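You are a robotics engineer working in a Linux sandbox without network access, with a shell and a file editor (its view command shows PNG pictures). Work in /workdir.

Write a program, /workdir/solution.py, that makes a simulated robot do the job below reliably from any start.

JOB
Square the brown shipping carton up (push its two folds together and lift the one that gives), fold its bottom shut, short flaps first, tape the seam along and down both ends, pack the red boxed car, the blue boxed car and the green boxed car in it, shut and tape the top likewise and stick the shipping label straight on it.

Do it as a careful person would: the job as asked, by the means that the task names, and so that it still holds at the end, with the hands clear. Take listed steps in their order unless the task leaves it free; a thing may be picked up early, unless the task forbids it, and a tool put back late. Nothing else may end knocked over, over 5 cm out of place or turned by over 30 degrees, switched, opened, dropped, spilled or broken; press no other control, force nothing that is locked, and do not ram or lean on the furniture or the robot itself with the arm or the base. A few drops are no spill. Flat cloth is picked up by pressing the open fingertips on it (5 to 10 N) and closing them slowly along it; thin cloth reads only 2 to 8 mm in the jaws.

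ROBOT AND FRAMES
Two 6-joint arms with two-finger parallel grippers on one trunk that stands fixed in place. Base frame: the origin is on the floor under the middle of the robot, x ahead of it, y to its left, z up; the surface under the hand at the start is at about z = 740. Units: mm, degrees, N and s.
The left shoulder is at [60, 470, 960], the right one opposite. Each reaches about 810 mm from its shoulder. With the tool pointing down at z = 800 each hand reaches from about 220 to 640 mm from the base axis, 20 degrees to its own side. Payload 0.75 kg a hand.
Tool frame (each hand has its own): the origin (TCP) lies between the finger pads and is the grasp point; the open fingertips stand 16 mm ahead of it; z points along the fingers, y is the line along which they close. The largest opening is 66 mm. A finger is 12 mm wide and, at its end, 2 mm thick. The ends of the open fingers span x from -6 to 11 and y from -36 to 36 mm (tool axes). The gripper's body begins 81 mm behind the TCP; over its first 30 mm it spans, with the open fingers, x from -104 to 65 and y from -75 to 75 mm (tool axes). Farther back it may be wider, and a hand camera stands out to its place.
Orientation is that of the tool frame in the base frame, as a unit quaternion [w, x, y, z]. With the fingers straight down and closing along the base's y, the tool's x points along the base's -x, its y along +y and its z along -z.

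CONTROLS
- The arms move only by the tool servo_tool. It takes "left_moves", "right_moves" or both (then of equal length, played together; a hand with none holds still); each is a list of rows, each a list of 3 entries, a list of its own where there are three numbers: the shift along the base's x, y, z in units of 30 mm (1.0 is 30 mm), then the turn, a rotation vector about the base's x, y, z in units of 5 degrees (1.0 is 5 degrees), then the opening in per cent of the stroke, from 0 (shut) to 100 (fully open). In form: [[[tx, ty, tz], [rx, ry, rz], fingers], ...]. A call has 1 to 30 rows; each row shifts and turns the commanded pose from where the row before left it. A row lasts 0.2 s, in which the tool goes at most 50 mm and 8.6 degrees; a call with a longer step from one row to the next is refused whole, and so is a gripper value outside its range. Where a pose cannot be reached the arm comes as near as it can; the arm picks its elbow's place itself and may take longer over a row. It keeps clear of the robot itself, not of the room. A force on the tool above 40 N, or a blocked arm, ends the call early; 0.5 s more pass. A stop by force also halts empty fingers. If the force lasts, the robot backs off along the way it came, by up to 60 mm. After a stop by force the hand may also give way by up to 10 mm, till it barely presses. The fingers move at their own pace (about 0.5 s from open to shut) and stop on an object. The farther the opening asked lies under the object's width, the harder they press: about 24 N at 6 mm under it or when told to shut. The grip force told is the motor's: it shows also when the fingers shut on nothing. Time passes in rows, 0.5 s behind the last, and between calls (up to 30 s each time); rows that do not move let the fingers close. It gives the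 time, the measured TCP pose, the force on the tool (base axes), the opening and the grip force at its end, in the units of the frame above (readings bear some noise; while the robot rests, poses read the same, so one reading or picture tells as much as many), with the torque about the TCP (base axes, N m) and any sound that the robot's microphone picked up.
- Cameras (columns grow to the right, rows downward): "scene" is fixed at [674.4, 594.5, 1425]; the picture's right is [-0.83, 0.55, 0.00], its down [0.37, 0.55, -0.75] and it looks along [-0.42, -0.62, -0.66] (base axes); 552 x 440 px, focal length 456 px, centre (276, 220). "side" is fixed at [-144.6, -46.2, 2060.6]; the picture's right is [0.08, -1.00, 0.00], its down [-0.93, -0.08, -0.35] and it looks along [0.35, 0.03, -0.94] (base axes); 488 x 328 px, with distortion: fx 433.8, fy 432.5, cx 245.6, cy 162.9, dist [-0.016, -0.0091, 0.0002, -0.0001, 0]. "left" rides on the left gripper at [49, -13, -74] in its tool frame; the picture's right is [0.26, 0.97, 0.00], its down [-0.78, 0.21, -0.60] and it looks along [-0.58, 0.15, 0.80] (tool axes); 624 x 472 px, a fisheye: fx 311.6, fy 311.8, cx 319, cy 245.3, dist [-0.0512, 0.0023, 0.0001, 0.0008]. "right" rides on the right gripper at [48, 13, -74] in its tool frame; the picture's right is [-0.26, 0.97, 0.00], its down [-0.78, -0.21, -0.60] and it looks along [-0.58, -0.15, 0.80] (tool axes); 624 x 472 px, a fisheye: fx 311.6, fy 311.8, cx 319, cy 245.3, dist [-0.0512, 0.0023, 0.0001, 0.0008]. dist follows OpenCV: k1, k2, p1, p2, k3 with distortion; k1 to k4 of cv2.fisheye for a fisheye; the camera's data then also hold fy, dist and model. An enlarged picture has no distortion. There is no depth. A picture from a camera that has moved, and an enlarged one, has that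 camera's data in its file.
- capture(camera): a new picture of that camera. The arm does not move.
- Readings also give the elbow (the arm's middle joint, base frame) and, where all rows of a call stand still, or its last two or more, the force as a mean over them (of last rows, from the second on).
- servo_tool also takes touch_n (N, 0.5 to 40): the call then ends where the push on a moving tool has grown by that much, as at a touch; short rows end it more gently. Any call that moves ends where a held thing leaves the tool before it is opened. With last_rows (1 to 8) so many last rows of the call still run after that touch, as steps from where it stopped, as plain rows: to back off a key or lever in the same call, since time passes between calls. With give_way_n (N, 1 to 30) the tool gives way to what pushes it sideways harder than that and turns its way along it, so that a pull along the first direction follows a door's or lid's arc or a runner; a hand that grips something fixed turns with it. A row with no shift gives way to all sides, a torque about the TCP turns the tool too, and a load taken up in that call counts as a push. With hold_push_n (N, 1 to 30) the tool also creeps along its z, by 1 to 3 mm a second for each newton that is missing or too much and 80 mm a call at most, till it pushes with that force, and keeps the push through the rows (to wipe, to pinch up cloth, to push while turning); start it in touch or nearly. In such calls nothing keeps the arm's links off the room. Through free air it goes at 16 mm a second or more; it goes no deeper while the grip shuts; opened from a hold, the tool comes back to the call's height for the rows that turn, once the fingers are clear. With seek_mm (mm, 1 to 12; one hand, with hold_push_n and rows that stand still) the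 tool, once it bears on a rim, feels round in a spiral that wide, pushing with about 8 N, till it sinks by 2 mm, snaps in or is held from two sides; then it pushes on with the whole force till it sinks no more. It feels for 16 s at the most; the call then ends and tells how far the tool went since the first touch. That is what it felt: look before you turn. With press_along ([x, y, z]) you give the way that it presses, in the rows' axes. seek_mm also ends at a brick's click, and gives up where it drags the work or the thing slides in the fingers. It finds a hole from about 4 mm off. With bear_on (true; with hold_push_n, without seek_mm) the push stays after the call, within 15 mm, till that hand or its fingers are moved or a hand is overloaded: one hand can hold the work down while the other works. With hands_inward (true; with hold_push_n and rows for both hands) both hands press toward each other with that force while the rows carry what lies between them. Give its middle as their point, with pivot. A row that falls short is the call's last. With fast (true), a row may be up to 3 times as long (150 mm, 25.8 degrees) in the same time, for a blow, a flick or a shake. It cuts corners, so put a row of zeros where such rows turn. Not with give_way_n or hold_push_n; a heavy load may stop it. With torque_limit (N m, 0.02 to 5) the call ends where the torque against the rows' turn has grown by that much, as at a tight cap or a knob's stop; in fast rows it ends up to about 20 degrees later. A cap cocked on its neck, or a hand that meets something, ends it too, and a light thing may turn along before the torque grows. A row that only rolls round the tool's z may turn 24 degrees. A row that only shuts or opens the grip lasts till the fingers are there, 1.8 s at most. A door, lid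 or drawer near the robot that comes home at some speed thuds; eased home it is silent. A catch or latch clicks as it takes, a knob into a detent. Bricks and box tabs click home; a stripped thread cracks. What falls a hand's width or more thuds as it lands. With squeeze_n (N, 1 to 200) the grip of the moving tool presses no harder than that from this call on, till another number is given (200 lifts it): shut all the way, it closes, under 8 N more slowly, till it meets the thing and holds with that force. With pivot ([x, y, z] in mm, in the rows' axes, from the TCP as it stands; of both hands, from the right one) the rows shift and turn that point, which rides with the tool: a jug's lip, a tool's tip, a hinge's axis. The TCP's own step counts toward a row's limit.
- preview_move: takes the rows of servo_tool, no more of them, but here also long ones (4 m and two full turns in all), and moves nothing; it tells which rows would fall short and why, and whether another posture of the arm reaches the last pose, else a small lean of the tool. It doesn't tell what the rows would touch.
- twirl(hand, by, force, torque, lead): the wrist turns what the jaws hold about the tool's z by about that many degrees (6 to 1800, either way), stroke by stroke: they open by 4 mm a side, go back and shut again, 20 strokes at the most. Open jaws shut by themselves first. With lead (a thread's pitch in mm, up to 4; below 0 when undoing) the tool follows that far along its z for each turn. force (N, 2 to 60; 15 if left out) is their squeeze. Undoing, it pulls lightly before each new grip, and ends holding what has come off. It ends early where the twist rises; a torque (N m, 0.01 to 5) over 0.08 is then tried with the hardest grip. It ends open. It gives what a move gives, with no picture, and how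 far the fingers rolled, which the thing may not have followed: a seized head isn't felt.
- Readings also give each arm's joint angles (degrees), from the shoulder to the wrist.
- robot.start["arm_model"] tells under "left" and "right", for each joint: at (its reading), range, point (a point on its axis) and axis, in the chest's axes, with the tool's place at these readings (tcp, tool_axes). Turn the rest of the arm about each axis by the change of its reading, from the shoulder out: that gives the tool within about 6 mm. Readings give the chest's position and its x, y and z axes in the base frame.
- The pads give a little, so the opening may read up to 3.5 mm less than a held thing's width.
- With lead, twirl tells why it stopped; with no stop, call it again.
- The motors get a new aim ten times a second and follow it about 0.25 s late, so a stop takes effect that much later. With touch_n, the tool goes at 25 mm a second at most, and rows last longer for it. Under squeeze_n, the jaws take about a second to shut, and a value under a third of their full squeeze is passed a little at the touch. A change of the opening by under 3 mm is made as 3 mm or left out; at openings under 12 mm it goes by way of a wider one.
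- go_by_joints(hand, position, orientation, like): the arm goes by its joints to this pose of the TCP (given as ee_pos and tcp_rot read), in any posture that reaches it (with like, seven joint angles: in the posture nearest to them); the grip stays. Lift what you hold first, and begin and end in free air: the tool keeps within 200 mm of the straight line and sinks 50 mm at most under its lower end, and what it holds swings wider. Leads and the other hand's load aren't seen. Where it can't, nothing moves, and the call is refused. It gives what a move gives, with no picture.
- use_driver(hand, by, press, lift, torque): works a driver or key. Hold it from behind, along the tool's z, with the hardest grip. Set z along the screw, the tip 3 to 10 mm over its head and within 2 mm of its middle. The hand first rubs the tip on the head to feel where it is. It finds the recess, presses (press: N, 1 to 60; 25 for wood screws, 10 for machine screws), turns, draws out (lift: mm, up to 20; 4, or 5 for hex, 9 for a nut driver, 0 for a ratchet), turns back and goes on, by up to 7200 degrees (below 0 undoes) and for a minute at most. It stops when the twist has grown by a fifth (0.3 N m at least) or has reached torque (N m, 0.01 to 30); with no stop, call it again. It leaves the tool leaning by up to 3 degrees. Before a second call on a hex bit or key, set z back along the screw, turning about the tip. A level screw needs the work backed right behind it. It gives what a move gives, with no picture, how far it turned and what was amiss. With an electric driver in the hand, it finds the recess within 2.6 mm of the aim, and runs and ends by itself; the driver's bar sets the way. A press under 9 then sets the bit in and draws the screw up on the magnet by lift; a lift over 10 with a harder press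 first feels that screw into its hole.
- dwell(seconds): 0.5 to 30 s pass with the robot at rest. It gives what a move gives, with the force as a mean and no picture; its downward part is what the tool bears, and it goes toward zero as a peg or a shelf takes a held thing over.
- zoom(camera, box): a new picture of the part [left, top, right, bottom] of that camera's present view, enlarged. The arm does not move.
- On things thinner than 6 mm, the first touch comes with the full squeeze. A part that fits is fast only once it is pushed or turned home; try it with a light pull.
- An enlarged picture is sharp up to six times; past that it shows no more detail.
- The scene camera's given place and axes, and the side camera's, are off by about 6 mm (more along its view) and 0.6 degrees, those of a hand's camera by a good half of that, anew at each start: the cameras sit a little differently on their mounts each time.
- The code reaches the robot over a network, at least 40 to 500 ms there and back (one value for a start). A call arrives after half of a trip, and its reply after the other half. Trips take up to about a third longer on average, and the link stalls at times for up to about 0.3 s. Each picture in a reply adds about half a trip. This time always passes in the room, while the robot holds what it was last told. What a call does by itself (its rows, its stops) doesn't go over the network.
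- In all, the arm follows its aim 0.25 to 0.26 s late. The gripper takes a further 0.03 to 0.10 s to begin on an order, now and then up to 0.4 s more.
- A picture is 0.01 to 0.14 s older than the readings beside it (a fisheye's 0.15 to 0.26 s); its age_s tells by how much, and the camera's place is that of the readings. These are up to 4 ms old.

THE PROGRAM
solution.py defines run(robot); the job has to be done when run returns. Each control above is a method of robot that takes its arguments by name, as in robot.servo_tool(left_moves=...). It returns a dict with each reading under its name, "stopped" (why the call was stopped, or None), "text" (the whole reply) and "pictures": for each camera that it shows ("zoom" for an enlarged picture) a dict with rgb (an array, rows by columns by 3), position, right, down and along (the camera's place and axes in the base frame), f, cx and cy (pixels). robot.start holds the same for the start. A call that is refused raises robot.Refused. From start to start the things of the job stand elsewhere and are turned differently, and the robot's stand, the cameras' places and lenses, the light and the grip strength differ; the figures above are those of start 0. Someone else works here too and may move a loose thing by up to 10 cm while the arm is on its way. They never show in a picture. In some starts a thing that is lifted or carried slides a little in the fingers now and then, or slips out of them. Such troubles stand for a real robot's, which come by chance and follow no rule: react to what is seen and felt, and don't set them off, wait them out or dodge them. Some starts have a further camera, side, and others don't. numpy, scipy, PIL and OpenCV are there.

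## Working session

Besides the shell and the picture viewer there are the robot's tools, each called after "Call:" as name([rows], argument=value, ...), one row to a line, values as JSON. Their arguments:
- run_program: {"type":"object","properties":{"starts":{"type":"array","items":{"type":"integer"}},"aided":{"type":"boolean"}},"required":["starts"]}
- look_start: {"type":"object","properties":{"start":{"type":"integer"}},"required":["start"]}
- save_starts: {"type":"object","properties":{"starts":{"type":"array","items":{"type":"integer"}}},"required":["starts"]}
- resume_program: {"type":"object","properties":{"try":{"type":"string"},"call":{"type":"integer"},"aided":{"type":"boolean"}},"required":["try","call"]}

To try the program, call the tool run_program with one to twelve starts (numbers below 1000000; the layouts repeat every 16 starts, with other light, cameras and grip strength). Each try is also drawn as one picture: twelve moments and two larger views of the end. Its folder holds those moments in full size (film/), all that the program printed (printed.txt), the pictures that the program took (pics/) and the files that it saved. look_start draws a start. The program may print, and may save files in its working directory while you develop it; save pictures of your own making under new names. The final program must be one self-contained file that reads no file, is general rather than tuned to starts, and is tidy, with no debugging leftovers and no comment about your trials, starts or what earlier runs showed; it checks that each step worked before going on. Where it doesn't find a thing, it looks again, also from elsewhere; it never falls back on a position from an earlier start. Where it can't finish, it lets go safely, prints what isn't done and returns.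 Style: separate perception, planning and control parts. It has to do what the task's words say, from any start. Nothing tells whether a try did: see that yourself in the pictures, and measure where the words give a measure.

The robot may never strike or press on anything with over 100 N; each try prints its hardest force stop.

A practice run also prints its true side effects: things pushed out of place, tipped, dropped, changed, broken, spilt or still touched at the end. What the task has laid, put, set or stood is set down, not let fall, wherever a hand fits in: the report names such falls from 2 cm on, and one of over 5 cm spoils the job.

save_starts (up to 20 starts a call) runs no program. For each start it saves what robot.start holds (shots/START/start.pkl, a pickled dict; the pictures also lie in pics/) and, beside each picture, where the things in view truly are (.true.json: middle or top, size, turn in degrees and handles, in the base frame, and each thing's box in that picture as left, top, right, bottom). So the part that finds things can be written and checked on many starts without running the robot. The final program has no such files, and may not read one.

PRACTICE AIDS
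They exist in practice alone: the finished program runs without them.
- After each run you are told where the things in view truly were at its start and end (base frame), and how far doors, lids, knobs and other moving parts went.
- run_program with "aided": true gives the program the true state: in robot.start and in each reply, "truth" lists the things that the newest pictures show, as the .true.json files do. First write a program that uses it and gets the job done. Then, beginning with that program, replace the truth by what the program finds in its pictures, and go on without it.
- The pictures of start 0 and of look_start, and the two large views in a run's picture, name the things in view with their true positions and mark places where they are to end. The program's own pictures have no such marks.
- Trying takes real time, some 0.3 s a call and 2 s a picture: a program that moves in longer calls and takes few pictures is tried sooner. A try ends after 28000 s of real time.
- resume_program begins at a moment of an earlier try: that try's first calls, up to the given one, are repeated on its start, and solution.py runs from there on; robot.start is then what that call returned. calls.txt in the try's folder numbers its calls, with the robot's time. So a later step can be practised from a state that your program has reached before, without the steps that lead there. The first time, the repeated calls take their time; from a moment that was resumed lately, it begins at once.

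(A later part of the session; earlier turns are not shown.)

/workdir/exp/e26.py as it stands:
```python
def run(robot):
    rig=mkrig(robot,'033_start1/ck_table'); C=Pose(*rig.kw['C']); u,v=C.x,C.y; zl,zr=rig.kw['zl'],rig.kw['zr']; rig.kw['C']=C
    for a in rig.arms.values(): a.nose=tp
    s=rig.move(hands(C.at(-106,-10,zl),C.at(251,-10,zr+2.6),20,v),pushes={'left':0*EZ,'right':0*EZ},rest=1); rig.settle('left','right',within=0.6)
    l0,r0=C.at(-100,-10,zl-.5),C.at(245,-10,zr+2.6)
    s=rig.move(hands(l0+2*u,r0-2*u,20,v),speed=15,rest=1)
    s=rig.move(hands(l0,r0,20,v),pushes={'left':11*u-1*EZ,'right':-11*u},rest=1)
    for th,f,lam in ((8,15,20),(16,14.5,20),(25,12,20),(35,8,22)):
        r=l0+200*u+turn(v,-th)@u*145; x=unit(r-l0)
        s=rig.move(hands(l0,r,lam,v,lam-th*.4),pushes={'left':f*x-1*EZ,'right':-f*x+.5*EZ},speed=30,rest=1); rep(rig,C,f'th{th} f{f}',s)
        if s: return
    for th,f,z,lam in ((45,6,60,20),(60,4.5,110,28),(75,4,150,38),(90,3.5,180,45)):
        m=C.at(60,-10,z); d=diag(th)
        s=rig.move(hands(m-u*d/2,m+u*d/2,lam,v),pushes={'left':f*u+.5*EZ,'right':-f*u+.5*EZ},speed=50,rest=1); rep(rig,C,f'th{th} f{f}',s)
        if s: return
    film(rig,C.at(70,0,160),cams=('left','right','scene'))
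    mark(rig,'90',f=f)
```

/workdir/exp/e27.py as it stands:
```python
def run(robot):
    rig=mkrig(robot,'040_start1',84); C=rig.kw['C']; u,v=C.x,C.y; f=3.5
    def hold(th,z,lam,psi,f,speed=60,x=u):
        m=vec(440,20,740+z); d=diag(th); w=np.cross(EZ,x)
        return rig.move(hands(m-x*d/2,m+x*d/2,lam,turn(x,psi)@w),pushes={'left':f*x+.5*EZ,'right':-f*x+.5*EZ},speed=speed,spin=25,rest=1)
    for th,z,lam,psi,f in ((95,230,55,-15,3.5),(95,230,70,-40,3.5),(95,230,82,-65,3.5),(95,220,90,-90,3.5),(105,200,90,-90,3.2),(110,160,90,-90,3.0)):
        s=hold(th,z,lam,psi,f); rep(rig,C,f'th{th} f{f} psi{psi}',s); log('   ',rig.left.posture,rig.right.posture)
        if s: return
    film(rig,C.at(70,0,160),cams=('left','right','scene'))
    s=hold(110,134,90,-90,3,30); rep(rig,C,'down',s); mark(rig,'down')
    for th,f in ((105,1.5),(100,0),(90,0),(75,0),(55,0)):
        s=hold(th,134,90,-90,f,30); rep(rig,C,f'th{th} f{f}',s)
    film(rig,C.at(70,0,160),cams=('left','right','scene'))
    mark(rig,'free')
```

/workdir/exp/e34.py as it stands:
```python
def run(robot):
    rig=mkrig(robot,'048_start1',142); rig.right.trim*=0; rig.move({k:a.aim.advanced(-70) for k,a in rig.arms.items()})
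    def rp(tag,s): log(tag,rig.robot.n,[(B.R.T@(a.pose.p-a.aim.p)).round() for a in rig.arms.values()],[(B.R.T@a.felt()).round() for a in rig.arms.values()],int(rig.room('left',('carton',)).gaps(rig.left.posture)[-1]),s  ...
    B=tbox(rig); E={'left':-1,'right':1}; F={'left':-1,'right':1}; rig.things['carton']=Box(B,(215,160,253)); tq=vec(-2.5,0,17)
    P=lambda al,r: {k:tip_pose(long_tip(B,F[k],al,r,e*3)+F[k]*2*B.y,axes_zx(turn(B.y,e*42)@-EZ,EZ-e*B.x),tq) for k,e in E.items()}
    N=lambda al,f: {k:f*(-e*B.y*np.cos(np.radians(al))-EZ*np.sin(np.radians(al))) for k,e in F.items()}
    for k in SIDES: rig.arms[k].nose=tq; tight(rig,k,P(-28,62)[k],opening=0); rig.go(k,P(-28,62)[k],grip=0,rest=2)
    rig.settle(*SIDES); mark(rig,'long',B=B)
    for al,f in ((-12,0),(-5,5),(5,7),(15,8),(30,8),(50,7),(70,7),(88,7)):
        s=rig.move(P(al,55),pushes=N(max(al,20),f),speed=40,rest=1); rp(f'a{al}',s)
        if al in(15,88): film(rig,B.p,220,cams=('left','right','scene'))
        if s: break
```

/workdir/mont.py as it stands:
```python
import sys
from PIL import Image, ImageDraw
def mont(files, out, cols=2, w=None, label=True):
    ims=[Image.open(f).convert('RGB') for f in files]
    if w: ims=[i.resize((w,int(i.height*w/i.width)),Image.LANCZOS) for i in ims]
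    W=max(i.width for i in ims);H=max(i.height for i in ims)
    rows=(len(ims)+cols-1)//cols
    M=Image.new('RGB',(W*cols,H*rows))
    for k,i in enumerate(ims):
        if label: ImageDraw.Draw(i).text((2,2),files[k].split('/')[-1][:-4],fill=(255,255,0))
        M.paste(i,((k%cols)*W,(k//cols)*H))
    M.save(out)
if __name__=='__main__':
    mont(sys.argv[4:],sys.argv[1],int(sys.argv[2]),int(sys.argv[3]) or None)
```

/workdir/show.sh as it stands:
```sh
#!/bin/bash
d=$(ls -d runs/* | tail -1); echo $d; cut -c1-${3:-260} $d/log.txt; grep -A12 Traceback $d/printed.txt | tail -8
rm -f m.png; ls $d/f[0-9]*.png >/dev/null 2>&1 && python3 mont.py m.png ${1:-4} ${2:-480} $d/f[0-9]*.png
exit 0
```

Call:
resume_program(try="048_start1", call=142, aided=true)

```text
start 1: the program ran to its end; ended at 227 s after 24 calls; force stops 0; side effects: ship carton back bottom is still touched; ship carton front bottom is still touched; picture: runs/051_start1/film.png
truly, at the start (base frame, mm): brown shipping carton middle [495.0, 66.0, 742.0], turned -103.0 degrees; red boxed car middle [405.0, 366.0, 761.0], turned -53.0 degrees; brown shipping carton inside top [449.0, 76.0, 816.0], turned -103.0 degrees; blue boxed car middle [659.0, 246.0, 761.0], turned -18.0 degrees; green boxed car middle [543.0, 375.0, 761.0], turned -80.0 degrees; shipping label middle [643.0, -376.0, 815.0], turned -59.0 degrees; brown shipping carton left bottom flap middle [417.0, 112.0, 748.0], turned to 0.0 degrees (shut 90.0, open 0.0); brown shipping carton back bottom flap middle [375.0, -56.0, 751.0], turned to 0.0 degrees (shut 90.0, open 0.0); brown shipping carton front bottom flap middle [407.0, 86.0, 742.0], turned to 0.0 degrees (shut 90.0, open 0.0); brown shipping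 carton left wall middle [501.0, 93.0, 748.0], turned to 2.0 degrees (shut 90.0, open 0.0); brown shipping carton back wall middle [463.0, -75.0, 751.0], turned to 178.0 degrees (shut 90.0, open 0.0); brown shipping carton left top flap middle [585.0, 74.0, 748.0], turned to 0.0 degrees (shut 90.0, open 0.0); brown shipping carton front top flap middle [583.0, 46.0, 742.0], turned to 0.0 degrees (shut 90.0, open 0.0); brown shipping carton back top flap middle [551.0, -95.0, 751.0], turned to 0.0 degrees (shut 90.0, open 0.0)
truly, at the end (base frame, mm): brown shipping carton middle [397.0, 51.0, 866.0], turned -130.0 degrees; red boxed car middle [405.0, 366.0, 761.0], turned -53.0 degrees; brown shipping carton inside top [454.0, 4.0, 914.0], turned -130.0 degrees; blue boxed car middle [659.0, 246.0, 761.0], turned -18.0 degrees; green boxed car middle [543.0, 375.0, 761.0], turned -80.0 degrees; shipping label middle [643.0, -376.0, 815.0], turned -59.0 degrees; brown shipping carton back bottom flap middle [509.0, -41.0, 956.0], turned to 5.0 degrees (shut 90.0, open 0.0); brown shipping carton front bottom flap middle [400.0, 49.0, 956.0], turned to 6.2 degrees (shut 90.0, open 0.0); brown shipping carton left bottom flap middle [497.0, 56.0, 928.0], turned to 70.7 degrees (shut 90.0, open 0.0); brown shipping carton back wall middle [512.0, -43.0, 866.0], turned to 90.0 degrees (shut 90.0, open 0.0); brown shipping carton right bottom flap middle [411.0, -49.0, 931.0], turned to 65.2 degrees (shut 90.0, open 0.0); brown shipping carton left wall middle [519.0, 83.0, 866.0], turned to 90.0 degrees (shut 90.0, open 0.0); brown shipping carton right wall middle [389.0, -75.0, 866.0], turned to 90.0 degrees (shut 90.0, open 0.0); brown shipping carton back top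 flap middle [511.0, -43.0, 776.0], turned to 0.9 degrees (shut 90.0, open 0.0); brown shipping carton front top flap middle [396.0, 52.0, 776.0], turned to -1.4 degrees (shut 90.0, open 0.0); brown shipping carton right top flap middle [389.0, -75.0, 780.0], turned to 0.0 degrees (shut 90.0, open 0.0)
truly, parts that move: brown shipping carton left bottom flap turns from 90 (shut) to 0 (open) degrees: 0 at the start, 0 to 70.8 on the way, 70.7 at the end; brown shipping carton back bottom flap turns from 90 (shut) to 0 (open) degrees: 0 at the start, -1.5 to 7.5 on the way, 5 at the end; brown shipping carton front bottom flap turns from 90 (shut) to 0 (open) degrees: 0 at the start, -1.5 to 6.5 on the way, 6.2 at the end; brown shipping carton left wall turns from 90 (shut) to 0 (open) degrees: 2 at the start, 2 to 90.3 on the way, 90 at the end; brown shipping carton back wall turns from 90 (shut) to 0 (open) degrees: 178 at the start, 89.7 to 178 on the way, 90 at the end; brown shipping carton left top flap turns from 90 (shut) to 0 (open) degrees: 0 at the start, 0 to 0 on the way, 0 at the end; brown shipping carton front top flap turns from 90 (shut) to 0 (open) degrees: 0 at the start, -5.9 to 1.4 on the way, -1.4 at the end; brown shipping carton back top flap turns from 90 (shut) to 0 (open) degrees: 0 at the start, -0.5 to 5.7 on the way, 0.9 at the end
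```

```bash
cd /workdir; ./show.sh 3 420 230 | sed 's/array//g;s/np.float64//g'
```

```text
runs/051_start1
tight left [41 16 94 43 62 95] m54 carton:4 arm:151 robot:200 | [  41   16   94 -137  -64  -85] m38 carton:4 arm:151 robot:200
tight right [ 39  37  60  24  47 132] m33 carton:6 arm:119 leaflet:196 | [  39   37   60 -156  -53  -48] m19 carton:6 arm:119 leaflet:196
MARK long call 151 clock 217.2
a-12 152 [([ 1., -1.,  2.]), ([ 2.,  4., -3.])] [([-2., -1.,  4.]), ([13., -6.,  2.])] 100 
     bbf=1.4 fbf=1.5 ftf=1.2 lbf=70.8 lw=87.6 rbf=65.1 carton[362, 52, 866] y-112 t90
a-5 154 [([-7.,  4.,  1.]), ([ 1., -3., -6.])] [([ 2.,  3., -4.]), ([ 6., -7., -1.])] 94 
     bbf=7.3 fbf=5.7 lbf=70.7 lw=90.3 rbf=65.1 carton[367, 62, 866] y-120 t90
a5 156 [([-12.,   7.,   1.]), ([ 6., 10., -6.])] [([ 4.,  5., -2.]), ([  2., -10.,  -4.])] 81 
     bbf=7.4 fbf=5.9 lbf=70.7 lw=90.2 rbf=65.2 carton[378, 65, 866] y-125 t90
a15 158 [([-11.,   4.,   2.]), ([11., 25., -4.])] [([ 8., 13., -6.]), ([ -3., -12.,  -4.])] 70 
     bbf=7.4 btf=2.2 fbf=6.1 ftf=-1.8 lbf=70.7 lw=90.2 rbf=65.3 carton[383, 61, 866] y-126 t90
a30 163 [([-8.,  0.,  7.]), ([18., 46.,  1.])] [([ 6., 13., -5.]), ([ -3., -16.,  -9.])] 59 
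     bbf=7.5 btf=5.7 fbf=6.4 ftf=-5.9 lbf=70.7 lw=90.2 rbf=65.7 carton[390, 56, 866] y-128 t90
a50 165 [([0., 0., 0.]), ([0., 0., 0.])] [([ 0.,  0., -0.]), ([ 1., -1.,  3.])] 100 stopped in row 3 (right hand): the arm was blocked (hand on something outside); the commanded pose is now the measured one
     bbf=5.2 fbf=6.3 ftf=-1.4 lbf=70.7 lw=90 rbf=65.6 carton[397, 51, 866] y-130 t90
```

```bash
cd /workdir; ls; wc -l src/*.py exp/sq.py exp/e26.py exp/e27.py exp/e32.py exp/e34.py dry.py
```

```text
H.pkl
__pycache__
cal1.py
cal2.py
cal3.py
dry.py
exp
fr.py
fr2.py
fr3.py
lay.py
m.png
mk.sh
mont.py
pics
runs
shots
show.sh
solution.py
src
start0
t1.py
tl.py
  235 src/a_geom.py
   65 src/b_cam.py
  194 src/c_perc.py
  145 src/dev.py
  137 src/f_space.py
   46 src/g_post.py
  251 src/k_ctrl.py
   37 src/p_job.py
   20 exp/sq.py
   17 exp/e26.py
   14 exp/e27.py
   25 exp/e32.py
   12 exp/e34.py
   34 dry.py
 1232 total
```

```bash
cd /workdir; cat src/a_geom.py src/k_ctrl.py
```

```text
import numpy as np
import cv2
from scipy.spatial.transform import Rotation
from scipy.optimize import least_squares
from scipy.spatial.distance import cdist
from scipy import ndimage

# ---------------------------------------------------------------- geometry

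EX, EY, EZ = np.eye(3)


def vec(*values):
    return np.array(values, float)


def unit(v):
    v = np.asarray(v, float)
    return v / np.linalg.norm(v)


def turn(axis, degrees):
    return Rotation.from_rotvec(unit(axis) * np.radians(degrees)).as_matrix()


def from_rotvec(degrees):
    return Rotation.from_rotvec(np.radians(degrees)).as_matrix()


def to_rotvec(R):
    return np.degrees(Rotation.from_matrix(R).as_rotvec())


def from_quat(q):
    return Rotation.from_quat([q[1], q[2], q[3], q[0]]).as_matrix()


def to_quat(R):
    x, y, z, w = Rotation.from_matrix(R).as_quat()
    return [float(w), float(x), float(y), float(z)]


def wrap(degrees, period=360.0):
    return (degrees + period / 2) % period - period / 2


def heading(degrees):
    a = np.radians(degrees)
    return vec(np.cos(a), np.sin(a), 0.0)


def yaw_of(v):
    return float(np.degrees(np.arctan2(v[1], v[0])))


def axes_zy(z, y):
    """Tool axes with the fingers along z, closing as nearly as possible along y."""
    z = unit(z)
    x = unit(np.cross(y, z))
    return np.column_stack([x, np.cross(z, x), z])


def axes_zx(z, x):
    """Tool axes with the fingers along z and the camera side as nearly as possible along x."""
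    return axes_zy(z, np.cross(z, x))


class Pose:
    """A rigid frame: origin p (mm) and axes R."""

    def __init__(self, p=(0, 0, 0), R=None):
        self.p = np.array(p, float)
        self.R = np.eye(3) if R is None else np.array(R, float)

    def __matmul__(self, other):
        return Pose(self.p + self.R @ other.p, self.R @ other.R)

    def inv(self):
        return Pose(-self.R.T @ self.p, self.R.T)

    def at(self, *local):
        """Base coordinates of a point, or of an array of points, given in this frame."""
        local = np.asarray(local[0] if len(local) == 1 else local, float)
        return local @ self.R.T + self.p

    def local(self, points):
        return (np.asarray(points, float) - self.p) @ self.R

    def shifted(self, *by):
        return Pose(self.p + np.asarray(by[0] if len(by) == 1 else by, float), self.R)

    def advanced(self, mm):
        return self.shifted(self.z * mm)

    def turned(self, axis, degrees, about=None):
        about = self.p if about is None else np.asarray(about, float)
        R = turn(axis, degrees)
        return Pose(about + R @ (self.p - about), R @ self.R)

    def toward(self, other, share):
        return Pose(self.p + share * (other.p - self.p),
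                    from_rotvec(share * to_rotvec(other.R @ self.R.T)) @ self.R)

    def gap(self, other):
        """Distance (mm) and angle (degrees) to another pose."""
        return (float(np.linalg.norm(other.p - self.p)),
                float(np.linalg.norm(to_rotvec(other.R @ self.R.T))))

    x = property(lambda self: self.R[:, 0])
    y = property(lambda self: self.R[:, 1])
    z = property(lambda self: self.R[:, 2])


# ---------------------------------------------------------------- arm kinematics

SIDES = ("left", "right")
SIDE = {"left": -1.0, "right": 1.0}
UPPER_ARM, UPPER_BEND, FOREARM, HAND = 305.9, 11.31, 300.0, 199.7
FINGERTIP = vec(3, 0, 17)
WRIST_BENT = 9.0
JOINT_LOW = vec(-175, -104, 2, -175, -105, -175)
JOINT_HIGH = vec(175, 70, 178, 175, 126, 175)


def shoulder(side):
    return vec(60, -470 * SIDE[side], 960)


def rot_y(degrees):
    c, s = np.cos(np.radians(degrees)), np.sin(np.radians(degrees))
    return np.array([[c, 0, s], [0, 1, 0], [-s, 0, c]])


def rot_z(degrees):
    c, s = np.cos(np.radians(degrees)), np.sin(np.radians(degrees))
    return np.array([[c, -s, 0], [s, c, 0], [0, 0, 1]])


def arm_chain(side, q):
    """Elbow, wrist and tool pose for six joint angles."""
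    s = SIDE[side]
    base = rot_z(s * q[0])
    elbow = shoulder(side) + base @ rot_y(q[1] + UPPER_BEND)[:, 2] * UPPER_ARM
    fore = base @ rot_y(q[1] + q[2])
    wrist = elbow + fore[:, 2] * FOREARM
    R = fore @ rot_z(s * q[3]) @ rot_y(q[4]) @ rot_z(s * q[5])
    return elbow, wrist, Pose(wrist + R[:, 2] * HAND, R)


def arm_solutions(side, pose):
    """Both wrist postures that give a tool pose, joint limits aside; none beyond the reach."""
    s = SIDE[side]
    w = pose.p - pose.z * HAND - shoulder(side)
    reach = np.linalg.norm(w)
    cos_bend = (reach ** 2 - UPPER_ARM ** 2 - FOREARM ** 2) / (2 * UPPER_ARM * FOREARM)
    if abs(cos_bend) >= 1:
        return []
    bend = np.arccos(cos_bend)
    lean = np.arctan2(np.hypot(w[0], w[1]), w[2]) - np.arctan2(
        FOREARM * np.sin(bend), UPPER_ARM + FOREARM * np.cos(bend))
    q0, q1, q2 = yaw_of(w), np.degrees(lean) - UPPER_BEND, np.degrees(bend) + UPPER_BEND
    M = (rot_z(q0) @ rot_y(q1 + q2)).T @ pose.R
    q4 = np.degrees(np.arccos(np.clip(M[2, 2], -1, 1)))
    q3 = np.degrees(np.arctan2(M[1, 2], M[0, 2]))
    q5 = np.degrees(np.arctan2(M[2, 1], -M[2, 0]))
    return [vec(s * q0, q1, q2, s * q3, q4, s * q5),
            vec(s * q0, q1, q2, wrap(s * q3 + 180), -q4, wrap(s * q5 + 180))]


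def joint_axes(side, q):
    """Each joint's axis and a point on it; also the tool's pose."""
    elbow, wrist, tool = arm_chain(side, q)
    s, root = SIDE[side], shoulder(side)
    base = rot_z(s * q[0])
    fore = base @ rot_y(q[1] + q[2])
    axes = np.array([s * EZ, base[:, 1], base[:, 1], s * fore[:, 2], fore @ rot_z(s * q[3])[:, 1], s * tool.z])
    return axes, np.array([root, root, elbow, wrist, wrist, wrist]), tool


def levers(side, q, point):
    """Torque on each joint (N m) for each newton along x, y and z at a point of the tool."""
    axes, pivots, tool = joint_axes(side, q)
    return np.cross(axes, tool.at(point) - pivots) / 1000


def own_weight(side, q):
    """What the arm's weight puts on each joint (N m)."""
    axes, pivots, tool = joint_axes(side, q)
    root, elbow, wrist = pivots[1:4]
    masses = [(0.8, root + 0.7 * (elbow - root), 1), (0.75, elbow + 0.6 * (wrist - elbow), 2),
              (0.75, tool.at(-8, 0, -115), 5)]
    return sum(np.cross(axes, centre - pivots)[:, 2] * -9.81 * kg * (np.arange(6) <= last)
               for kg, centre, last in masses) / 1000


def joint_margin(q):
    return float(min((q - JOINT_LOW).min(), (JOINT_HIGH - q).min()))


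def nearest_joints(side, pose, joints):
    solutions = arm_solutions(side, pose)
    if not solutions:
        return None
    return min(solutions, key=lambda q: np.abs(wrap(q - joints)).sum())


def nudge(values):
    """A small rigid motion from three shifts (mm) and three turns (degrees)."""
    return Pose(values[:3], from_rotvec(values[3:6]))


class ArmErrors:
    """How an arm truly differs from its readings: joint zeros, camera mount and foot."""

    SPREAD = vec(1.5, .5, .5, 2, 3, 2.5, 3, 3, 3, .35, .35, .35, 3, 3, 2, .25, .25)

    def __init__(self, side, values=None):
        self.side = side
        self.values = np.zeros(len(self.SPREAD)) if values is None else np.array(values)
        self.zeros = self.values[:6]
        self.mount = nudge(self.values[6:12])
        foot = Pose(shoulder(side))
        self.foot = foot @ nudge(np.append(self.values[12:], 0.0)) @ foot.inv()

    def tool(self, joints):
        """The true tool pose at these joint readings."""
        return self.foot @ arm_chain(self.side, joints + self.zeros)[2]

    def solutions(self, pose):
        """The joint readings at which the tool truly has this pose."""
        return [wrap(q - self.zeros) for q in arm_solutions(self.side, self.foot.inv() @ pose)]

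    def joints(self, pose, near):
        solutions = self.solutions(pose)
        return min(solutions, key=lambda q: np.abs(wrap(q - near)).sum()) if solutions else None


# ---------------------------------------------------------------- control

ROW_SECONDS = 0.2
STROKE = 66.0


class Trouble(Exception):
    """A step did not come off."""


class Arm:
    """One arm: where it truly is (pose), where it is meant to be (aim) and what it was told (sent).

    Its joints sag under gravity and stick within a dead band, so orders lead the aim by both."""

    SAG = vec(0.13, 0.143, 0.167, 0.58, 0.58, 0.58)
    GIVE = vec(0.68, 0.2, 0.19, 1.15, 0.45, 1.5)
    STICK = vec(0.14, 0.28, 0.26, 0.15, 0.15, 0.15)
    STICK_UNDER_LOAD = vec(0, 0.06, 0.03, 0.1, 0.1, 0.1)

    def __init__(self, side):
        self.side = side
        self.errors = ArmErrors(side)
        self.sent = None
        self.load = None
        self.nose = FINGERTIP
        self.burden = np.zeros((0, 4))
        self.grip = STROKE

    def read(self, reply):
        key = self.side + "_"
        self.reading = Pose(reply[key + "ee_pos"], from_quat(reply[key + "tcp_rot"]))
        self.joints = np.array(reply[key + "joint angles"], float)[[0, 1, 3, 4, 5, 6]]
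        self.force = np.array(reply.get(key + "mean force", reply[key + "ft_force"]), float)
        self.opening = float(reply[key + "opening"])
        if self.sent is None:
            self.give_in()

    @property
    def pose(self):
        return self.errors.tool(self.joints) @ arm_chain(self.side, self.joints)[2].inv() @ self.reading

    def hand(self, opening=None):
        """Balls that make up the hand and what it holds."""
        return np.concatenate([hand_balls(self.side, self.grip if opening is None else opening), self.burden])

    def balls(self):
        return arm_balls(self.side, self.posture, self.errors, self.hand())

    def give_in(self):
        """Take the present place as the aim, as the robot does after a stop."""
        self.sent, self.aim, self.posture = self.reading, self.pose, self.joints
        self.lean, self.trim, self.push = np.zeros(6), np.zeros(6), np.zeros(3)

    def recalibrate(self, errors):
        self.errors, self.aim = errors, errors.tool(self.posture)

    def order(self, aim, push):
        """Take on a new aim and a force to push with there; returns the pose to ask for."""
        joints = self.errors.joints(aim, self.posture)
        if joints is None:
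            raise Trouble(f"the {self.side} arm cannot reach {aim.p.round()}")
        own, lever = own_weight(self.side, joints), levers(self.side, joints, self.nose)
        borne = -lever @ push
        if self.load:
            borne += levers(self.side, joints, self.load[1])[:, 2] * -9.81 * self.load[0]
        bracing = self.GIVE * (lever @ (push - self.push))
        self.lean = np.clip(self.lean + (joints - self.posture + bracing) / 0.1, -1, 1)
        self.trim = self.trim * np.exp(-np.abs(joints - self.posture).max() / 25)
        self.aim, self.posture, self.push = aim, joints, push
        stick = self.STICK + self.STICK_UNDER_LOAD * np.abs(own + borne)
        return arm_chain(self.side, joints + self.lean * stick - self.SAG * own - self.GIVE * borne + self.trim)[2]

    def compliance(self):
        """How far (mm) the nose gives for each newton, as a matrix."""
        lever = levers(self.side, self.posture, self.nose)
        return lever.T @ (np.radians(self.GIVE)[:, None] * lever) * 1000

    def felt(self):
        """The force with which the nose pushes, from how the joints are deflected."""
        miss = self.posture - self.errors.joints(self.pose, self.posture)
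        doubt = self.STICK + self.STICK_UNDER_LOAD * np.abs(own_weight(self.side, self.posture))
        bends = levers(self.side, self.posture, self.nose) * (self.GIVE / doubt)[:, None]
        return self.push + np.linalg.solve(bends.T @ bends + np.eye(3) / 400, bends.T @ (miss / doubt))

    def row(self, aim, push):
        """The row of servo_tool that heads for an aim."""
        order = self.order(aim, push)
        shift, spun = order.p - self.sent.p, to_rotvec(order.R @ self.sent.R.T)
        shift *= min(1.0, 49.0 / max(np.linalg.norm(shift), 1e-9))
        spun *= min(1.0, 8.5 / max(np.linalg.norm(spun), 1e-9))
        self.sent = moved_camera(self.sent, np.append(shift, spun))
        return [np.round(shift / 30, 6).tolist(), np.round(spun / 5, 6).tolist(), self.grip / STROKE * 100]

    def correct(self):
        """Lead each joint further toward its aim by what it now falls short."""
        miss = np.clip(self.posture - self.errors.joints(self.pose, self.posture), -2, 2)
        astray = np.abs(miss) > 0.08
        self.trim = self.trim + np.where(astray & (self.lean * np.sign(miss) > 0.5), miss, 0)
        self.lean = np.where(astray, np.sign(miss), self.lean)


class Rig:
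    """The robot's controls, in terms of true poses."""

    def __init__(self, robot):
        self.robot = robot
        self.arms = {side: Arm(side) for side in SIDES}
        self.left, self.right = self.arms["left"], self.arms["right"]
        self.fixed = {name: View(picture) for name, picture in robot.start["pictures"].items()
                      if name not in SIDES}
        self.corrections = {name: Pose() for name in self.fixed}
        self.things = {}
        self.note(robot.start)

    def note(self, reply):
        self.reply = reply
        for arm in self.arms.values():
            arm.read(reply)
        return reply

    def steps(self, paths, speed, spin):
        """One aim per row for each hand, through its waypoints, the hands keeping step."""
        aims = {side: [self.arms[side].aim] for side in paths}
        for leg in range(max(len(path) for path in paths.values())):
            ends = {side: path[min(leg, len(path) - 1)] for side, path in paths.items()}
            gaps = [aims[side][-1].gap(end) for side, end in ends.items()]
            count = max(1, int(np.ceil(max(max(mm / speed, deg / spin) for mm, deg in gaps) / ROW_SECONDS)))
            for side, end in ends.items():
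                start = aims[side][-1]
                aims[side] += [start.toward(end, (k + 1) / count) for k in range(count)]
        return {side: poses[1:] for side, poses in aims.items()}

    def move(self, paths=None, grips=None, pushes=None, speed=180.0, spin=35.0, rest=0, **options):
        """Straight moves through waypoints, openings in mm, pushes in N; returns why they were stopped, or None."""
        paths = {side: [path] if isinstance(path, Pose) else list(path) for side, path in (paths or {}).items()}
        for side, grip in (grips or {}).items():
            self.arms[side].grip = float(np.clip(grip, 0, STROKE))
            paths.setdefault(side, [self.arms[side].aim])
        for side in pushes or {}:
            paths.setdefault(side, [self.arms[side].aim] * 3)
        return self.play(self.steps(paths, speed, spin), rest, pushes, **options)

    def play(self, aims, rest=0, pushes=None, **options):
        """Send one row for each aim; each hand's push changes evenly on the way."""
        plans = {}
        for side, poses in aims.items():
            now = self.arms[side].push
            plan = list(zip(poses, np.linspace(now, (pushes or {}).get(side, now), len(poses) + 1)[1:]))
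            plans[side] = plan + plan[-1:] * rest
        for first in range(0, len(next(iter(plans.values()))), 30):
            rows = {side + "_moves": [self.arms[side].row(aim, push) for aim, push in plan[first:first + 30]]
                    for side, plan in plans.items()}
            stopped = self.note(self.robot.servo_tool(**rows, **options))["stopped"]
            if stopped:
                for side in aims:
                    self.arms[side].give_in()
                return stopped
        return None

    def settle(self, *sides, within=1.5, tries=3):
        """Trim out what is left between aim and place."""
        for _ in range(tries):
            astray = [arm for arm in map(self.arms.get, sides) if max(arm.aim.gap(arm.pose)) > within]
            if not astray:
                return
            for arm in astray:
                arm.correct()
            self.play({arm.side: [arm.aim] for arm in astray}, rest=1)

    def room(self, side, without=(), opening=None, alone=False):
        """What an arm has to keep clear of, leaving out the things whose names begin as given."""
        arm, other = self.arms[side], self.arms[SIDES[side == "left"]]
        boxes = {name: box for name, box in {**FIXTURES, **self.things}.items() if not name.startswith(tuple(without))}
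        return Room(side, arm.errors, arm.hand(opening), boxes, None if alone else other.balls())

    def go(self, side, goal, grip=None, without=(), rest=0, pace=1.0):
        """Take an arm round all known things to a posture, or to a pose by its nearest posture."""
        arm = self.arms[side]
        room = self.room(side, without, None if grip is None else max(grip, arm.grip))
        goals = [goal]
        if isinstance(goal, Pose):
            goals = sorted((q for q in arm.errors.solutions(goal) if joint_margin(q) > 2 and abs(q[4]) > WRIST_BENT),
                           key=lambda q: np.abs(q - arm.posture).sum())
        route = next(filter(None, (room.route(arm.posture, q) for q in goals)), None)
        if route is None:
            raise Trouble(f"the {side} arm finds no way")
        arm.grip = arm.grip if grip is None else grip
        stopped = self.travel(side, route, rest, pace)
        if stopped:
            raise Trouble(f"the {side} arm was stopped on its way: {stopped}")

    def travel(self, side, route, rest=0, pace=1.0):
        """Move by the joints through postures; where the wrist is nearly straight, rows won't do."""
        arm, postures = self.arms[side], []
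        arm.trim = np.zeros(6)
        route = [arm.posture] + list(np.reshape(route, (-1, 6)))
        for a, b in zip(route, route[1:]):
            probes = [arm.errors.tool(q) for q in np.linspace(a, b, 9)]
            mm, deg = 8 * np.max([p.gap(q) for p, q in zip(probes, probes[1:])], axis=0)
            count = int(max(mm / 215, deg / 38, np.abs(b - a).max() / 46) / pace / ROW_SECONDS) + 1
            postures += list(np.linspace(a, b, count + 1)[1:])
        while postures:
            bent = [q[4] * np.sign(arm.posture[4]) > WRIST_BENT for q in postures]
            count = bent.index(False) if False in bent else len(bent)
            rows, postures = [arm.errors.tool(q) for q in postures[:count]], postures[count:]
            stopped = rows and self.play({side: rows}, 0 if postures else rest, {side: np.zeros(3)})
            if postures and not stopped:
                count = next((k for k, q in enumerate(postures) if abs(q[4]) > WRIST_BENT), len(postures) - 1)
                stopped = self.swing(side, postures[count])
                postures = postures[min(count + 1, len(postures) - 1):] if abs(arm.posture[4]) > WRIST_BENT else []
            if stopped:
                return stopped
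        return None

    def swing(self, side, joints):
        """Go to a posture by the joints."""
        arm, pose = self.arms[side], arm_chain(side, joints)[2]
        stopped = self.note(self.robot.go_by_joints(
            hand=side, position=pose.p.tolist(), orientation=to_quat(pose.R),
            like=np.insert(joints, 2, 0.0).tolist()))["stopped"]
        arm.give_in()
        if not stopped:
            arm.sent, arm.aim, arm.posture = pose, arm.errors.tool(joints), joints
        return stopped

    def place(self, camera, view):
        """Give a view its true camera pose."""
        if camera in self.arms:
            arm = self.arms[camera]
            view.mount = arm.reading.inv() @ view.pose
            lens = hand_camera(camera)
            view.pose = arm.pose @ lens @ arm.errors.mount @ lens.inv() @ view.mount
        else:
            view.pose = self.corrections[camera] @ view.pose
        return view

    def look(self, camera):
        return self.place(camera, View(self.robot.capture(camera=camera)["pictures"][camera]))

    def look_closer(self, camera, point, radius):
        """An enlarged picture from a fixed camera of a ball about a point; None if it is out of view."""
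        whole = self.fixed[camera]
        half = whole.f[0] * radius / np.linalg.norm(point - whole.pose.p)
        centre = whole.pixels(point)
        box = np.append(np.maximum(centre - half, 0), np.minimum(centre + half, whole.size))
        if min(box[2:] - box[:2]) < 20:
            return None
        return self.place(camera, View(self.robot.zoom(camera=camera, box=box.round().tolist())["pictures"]["zoom"]))
```

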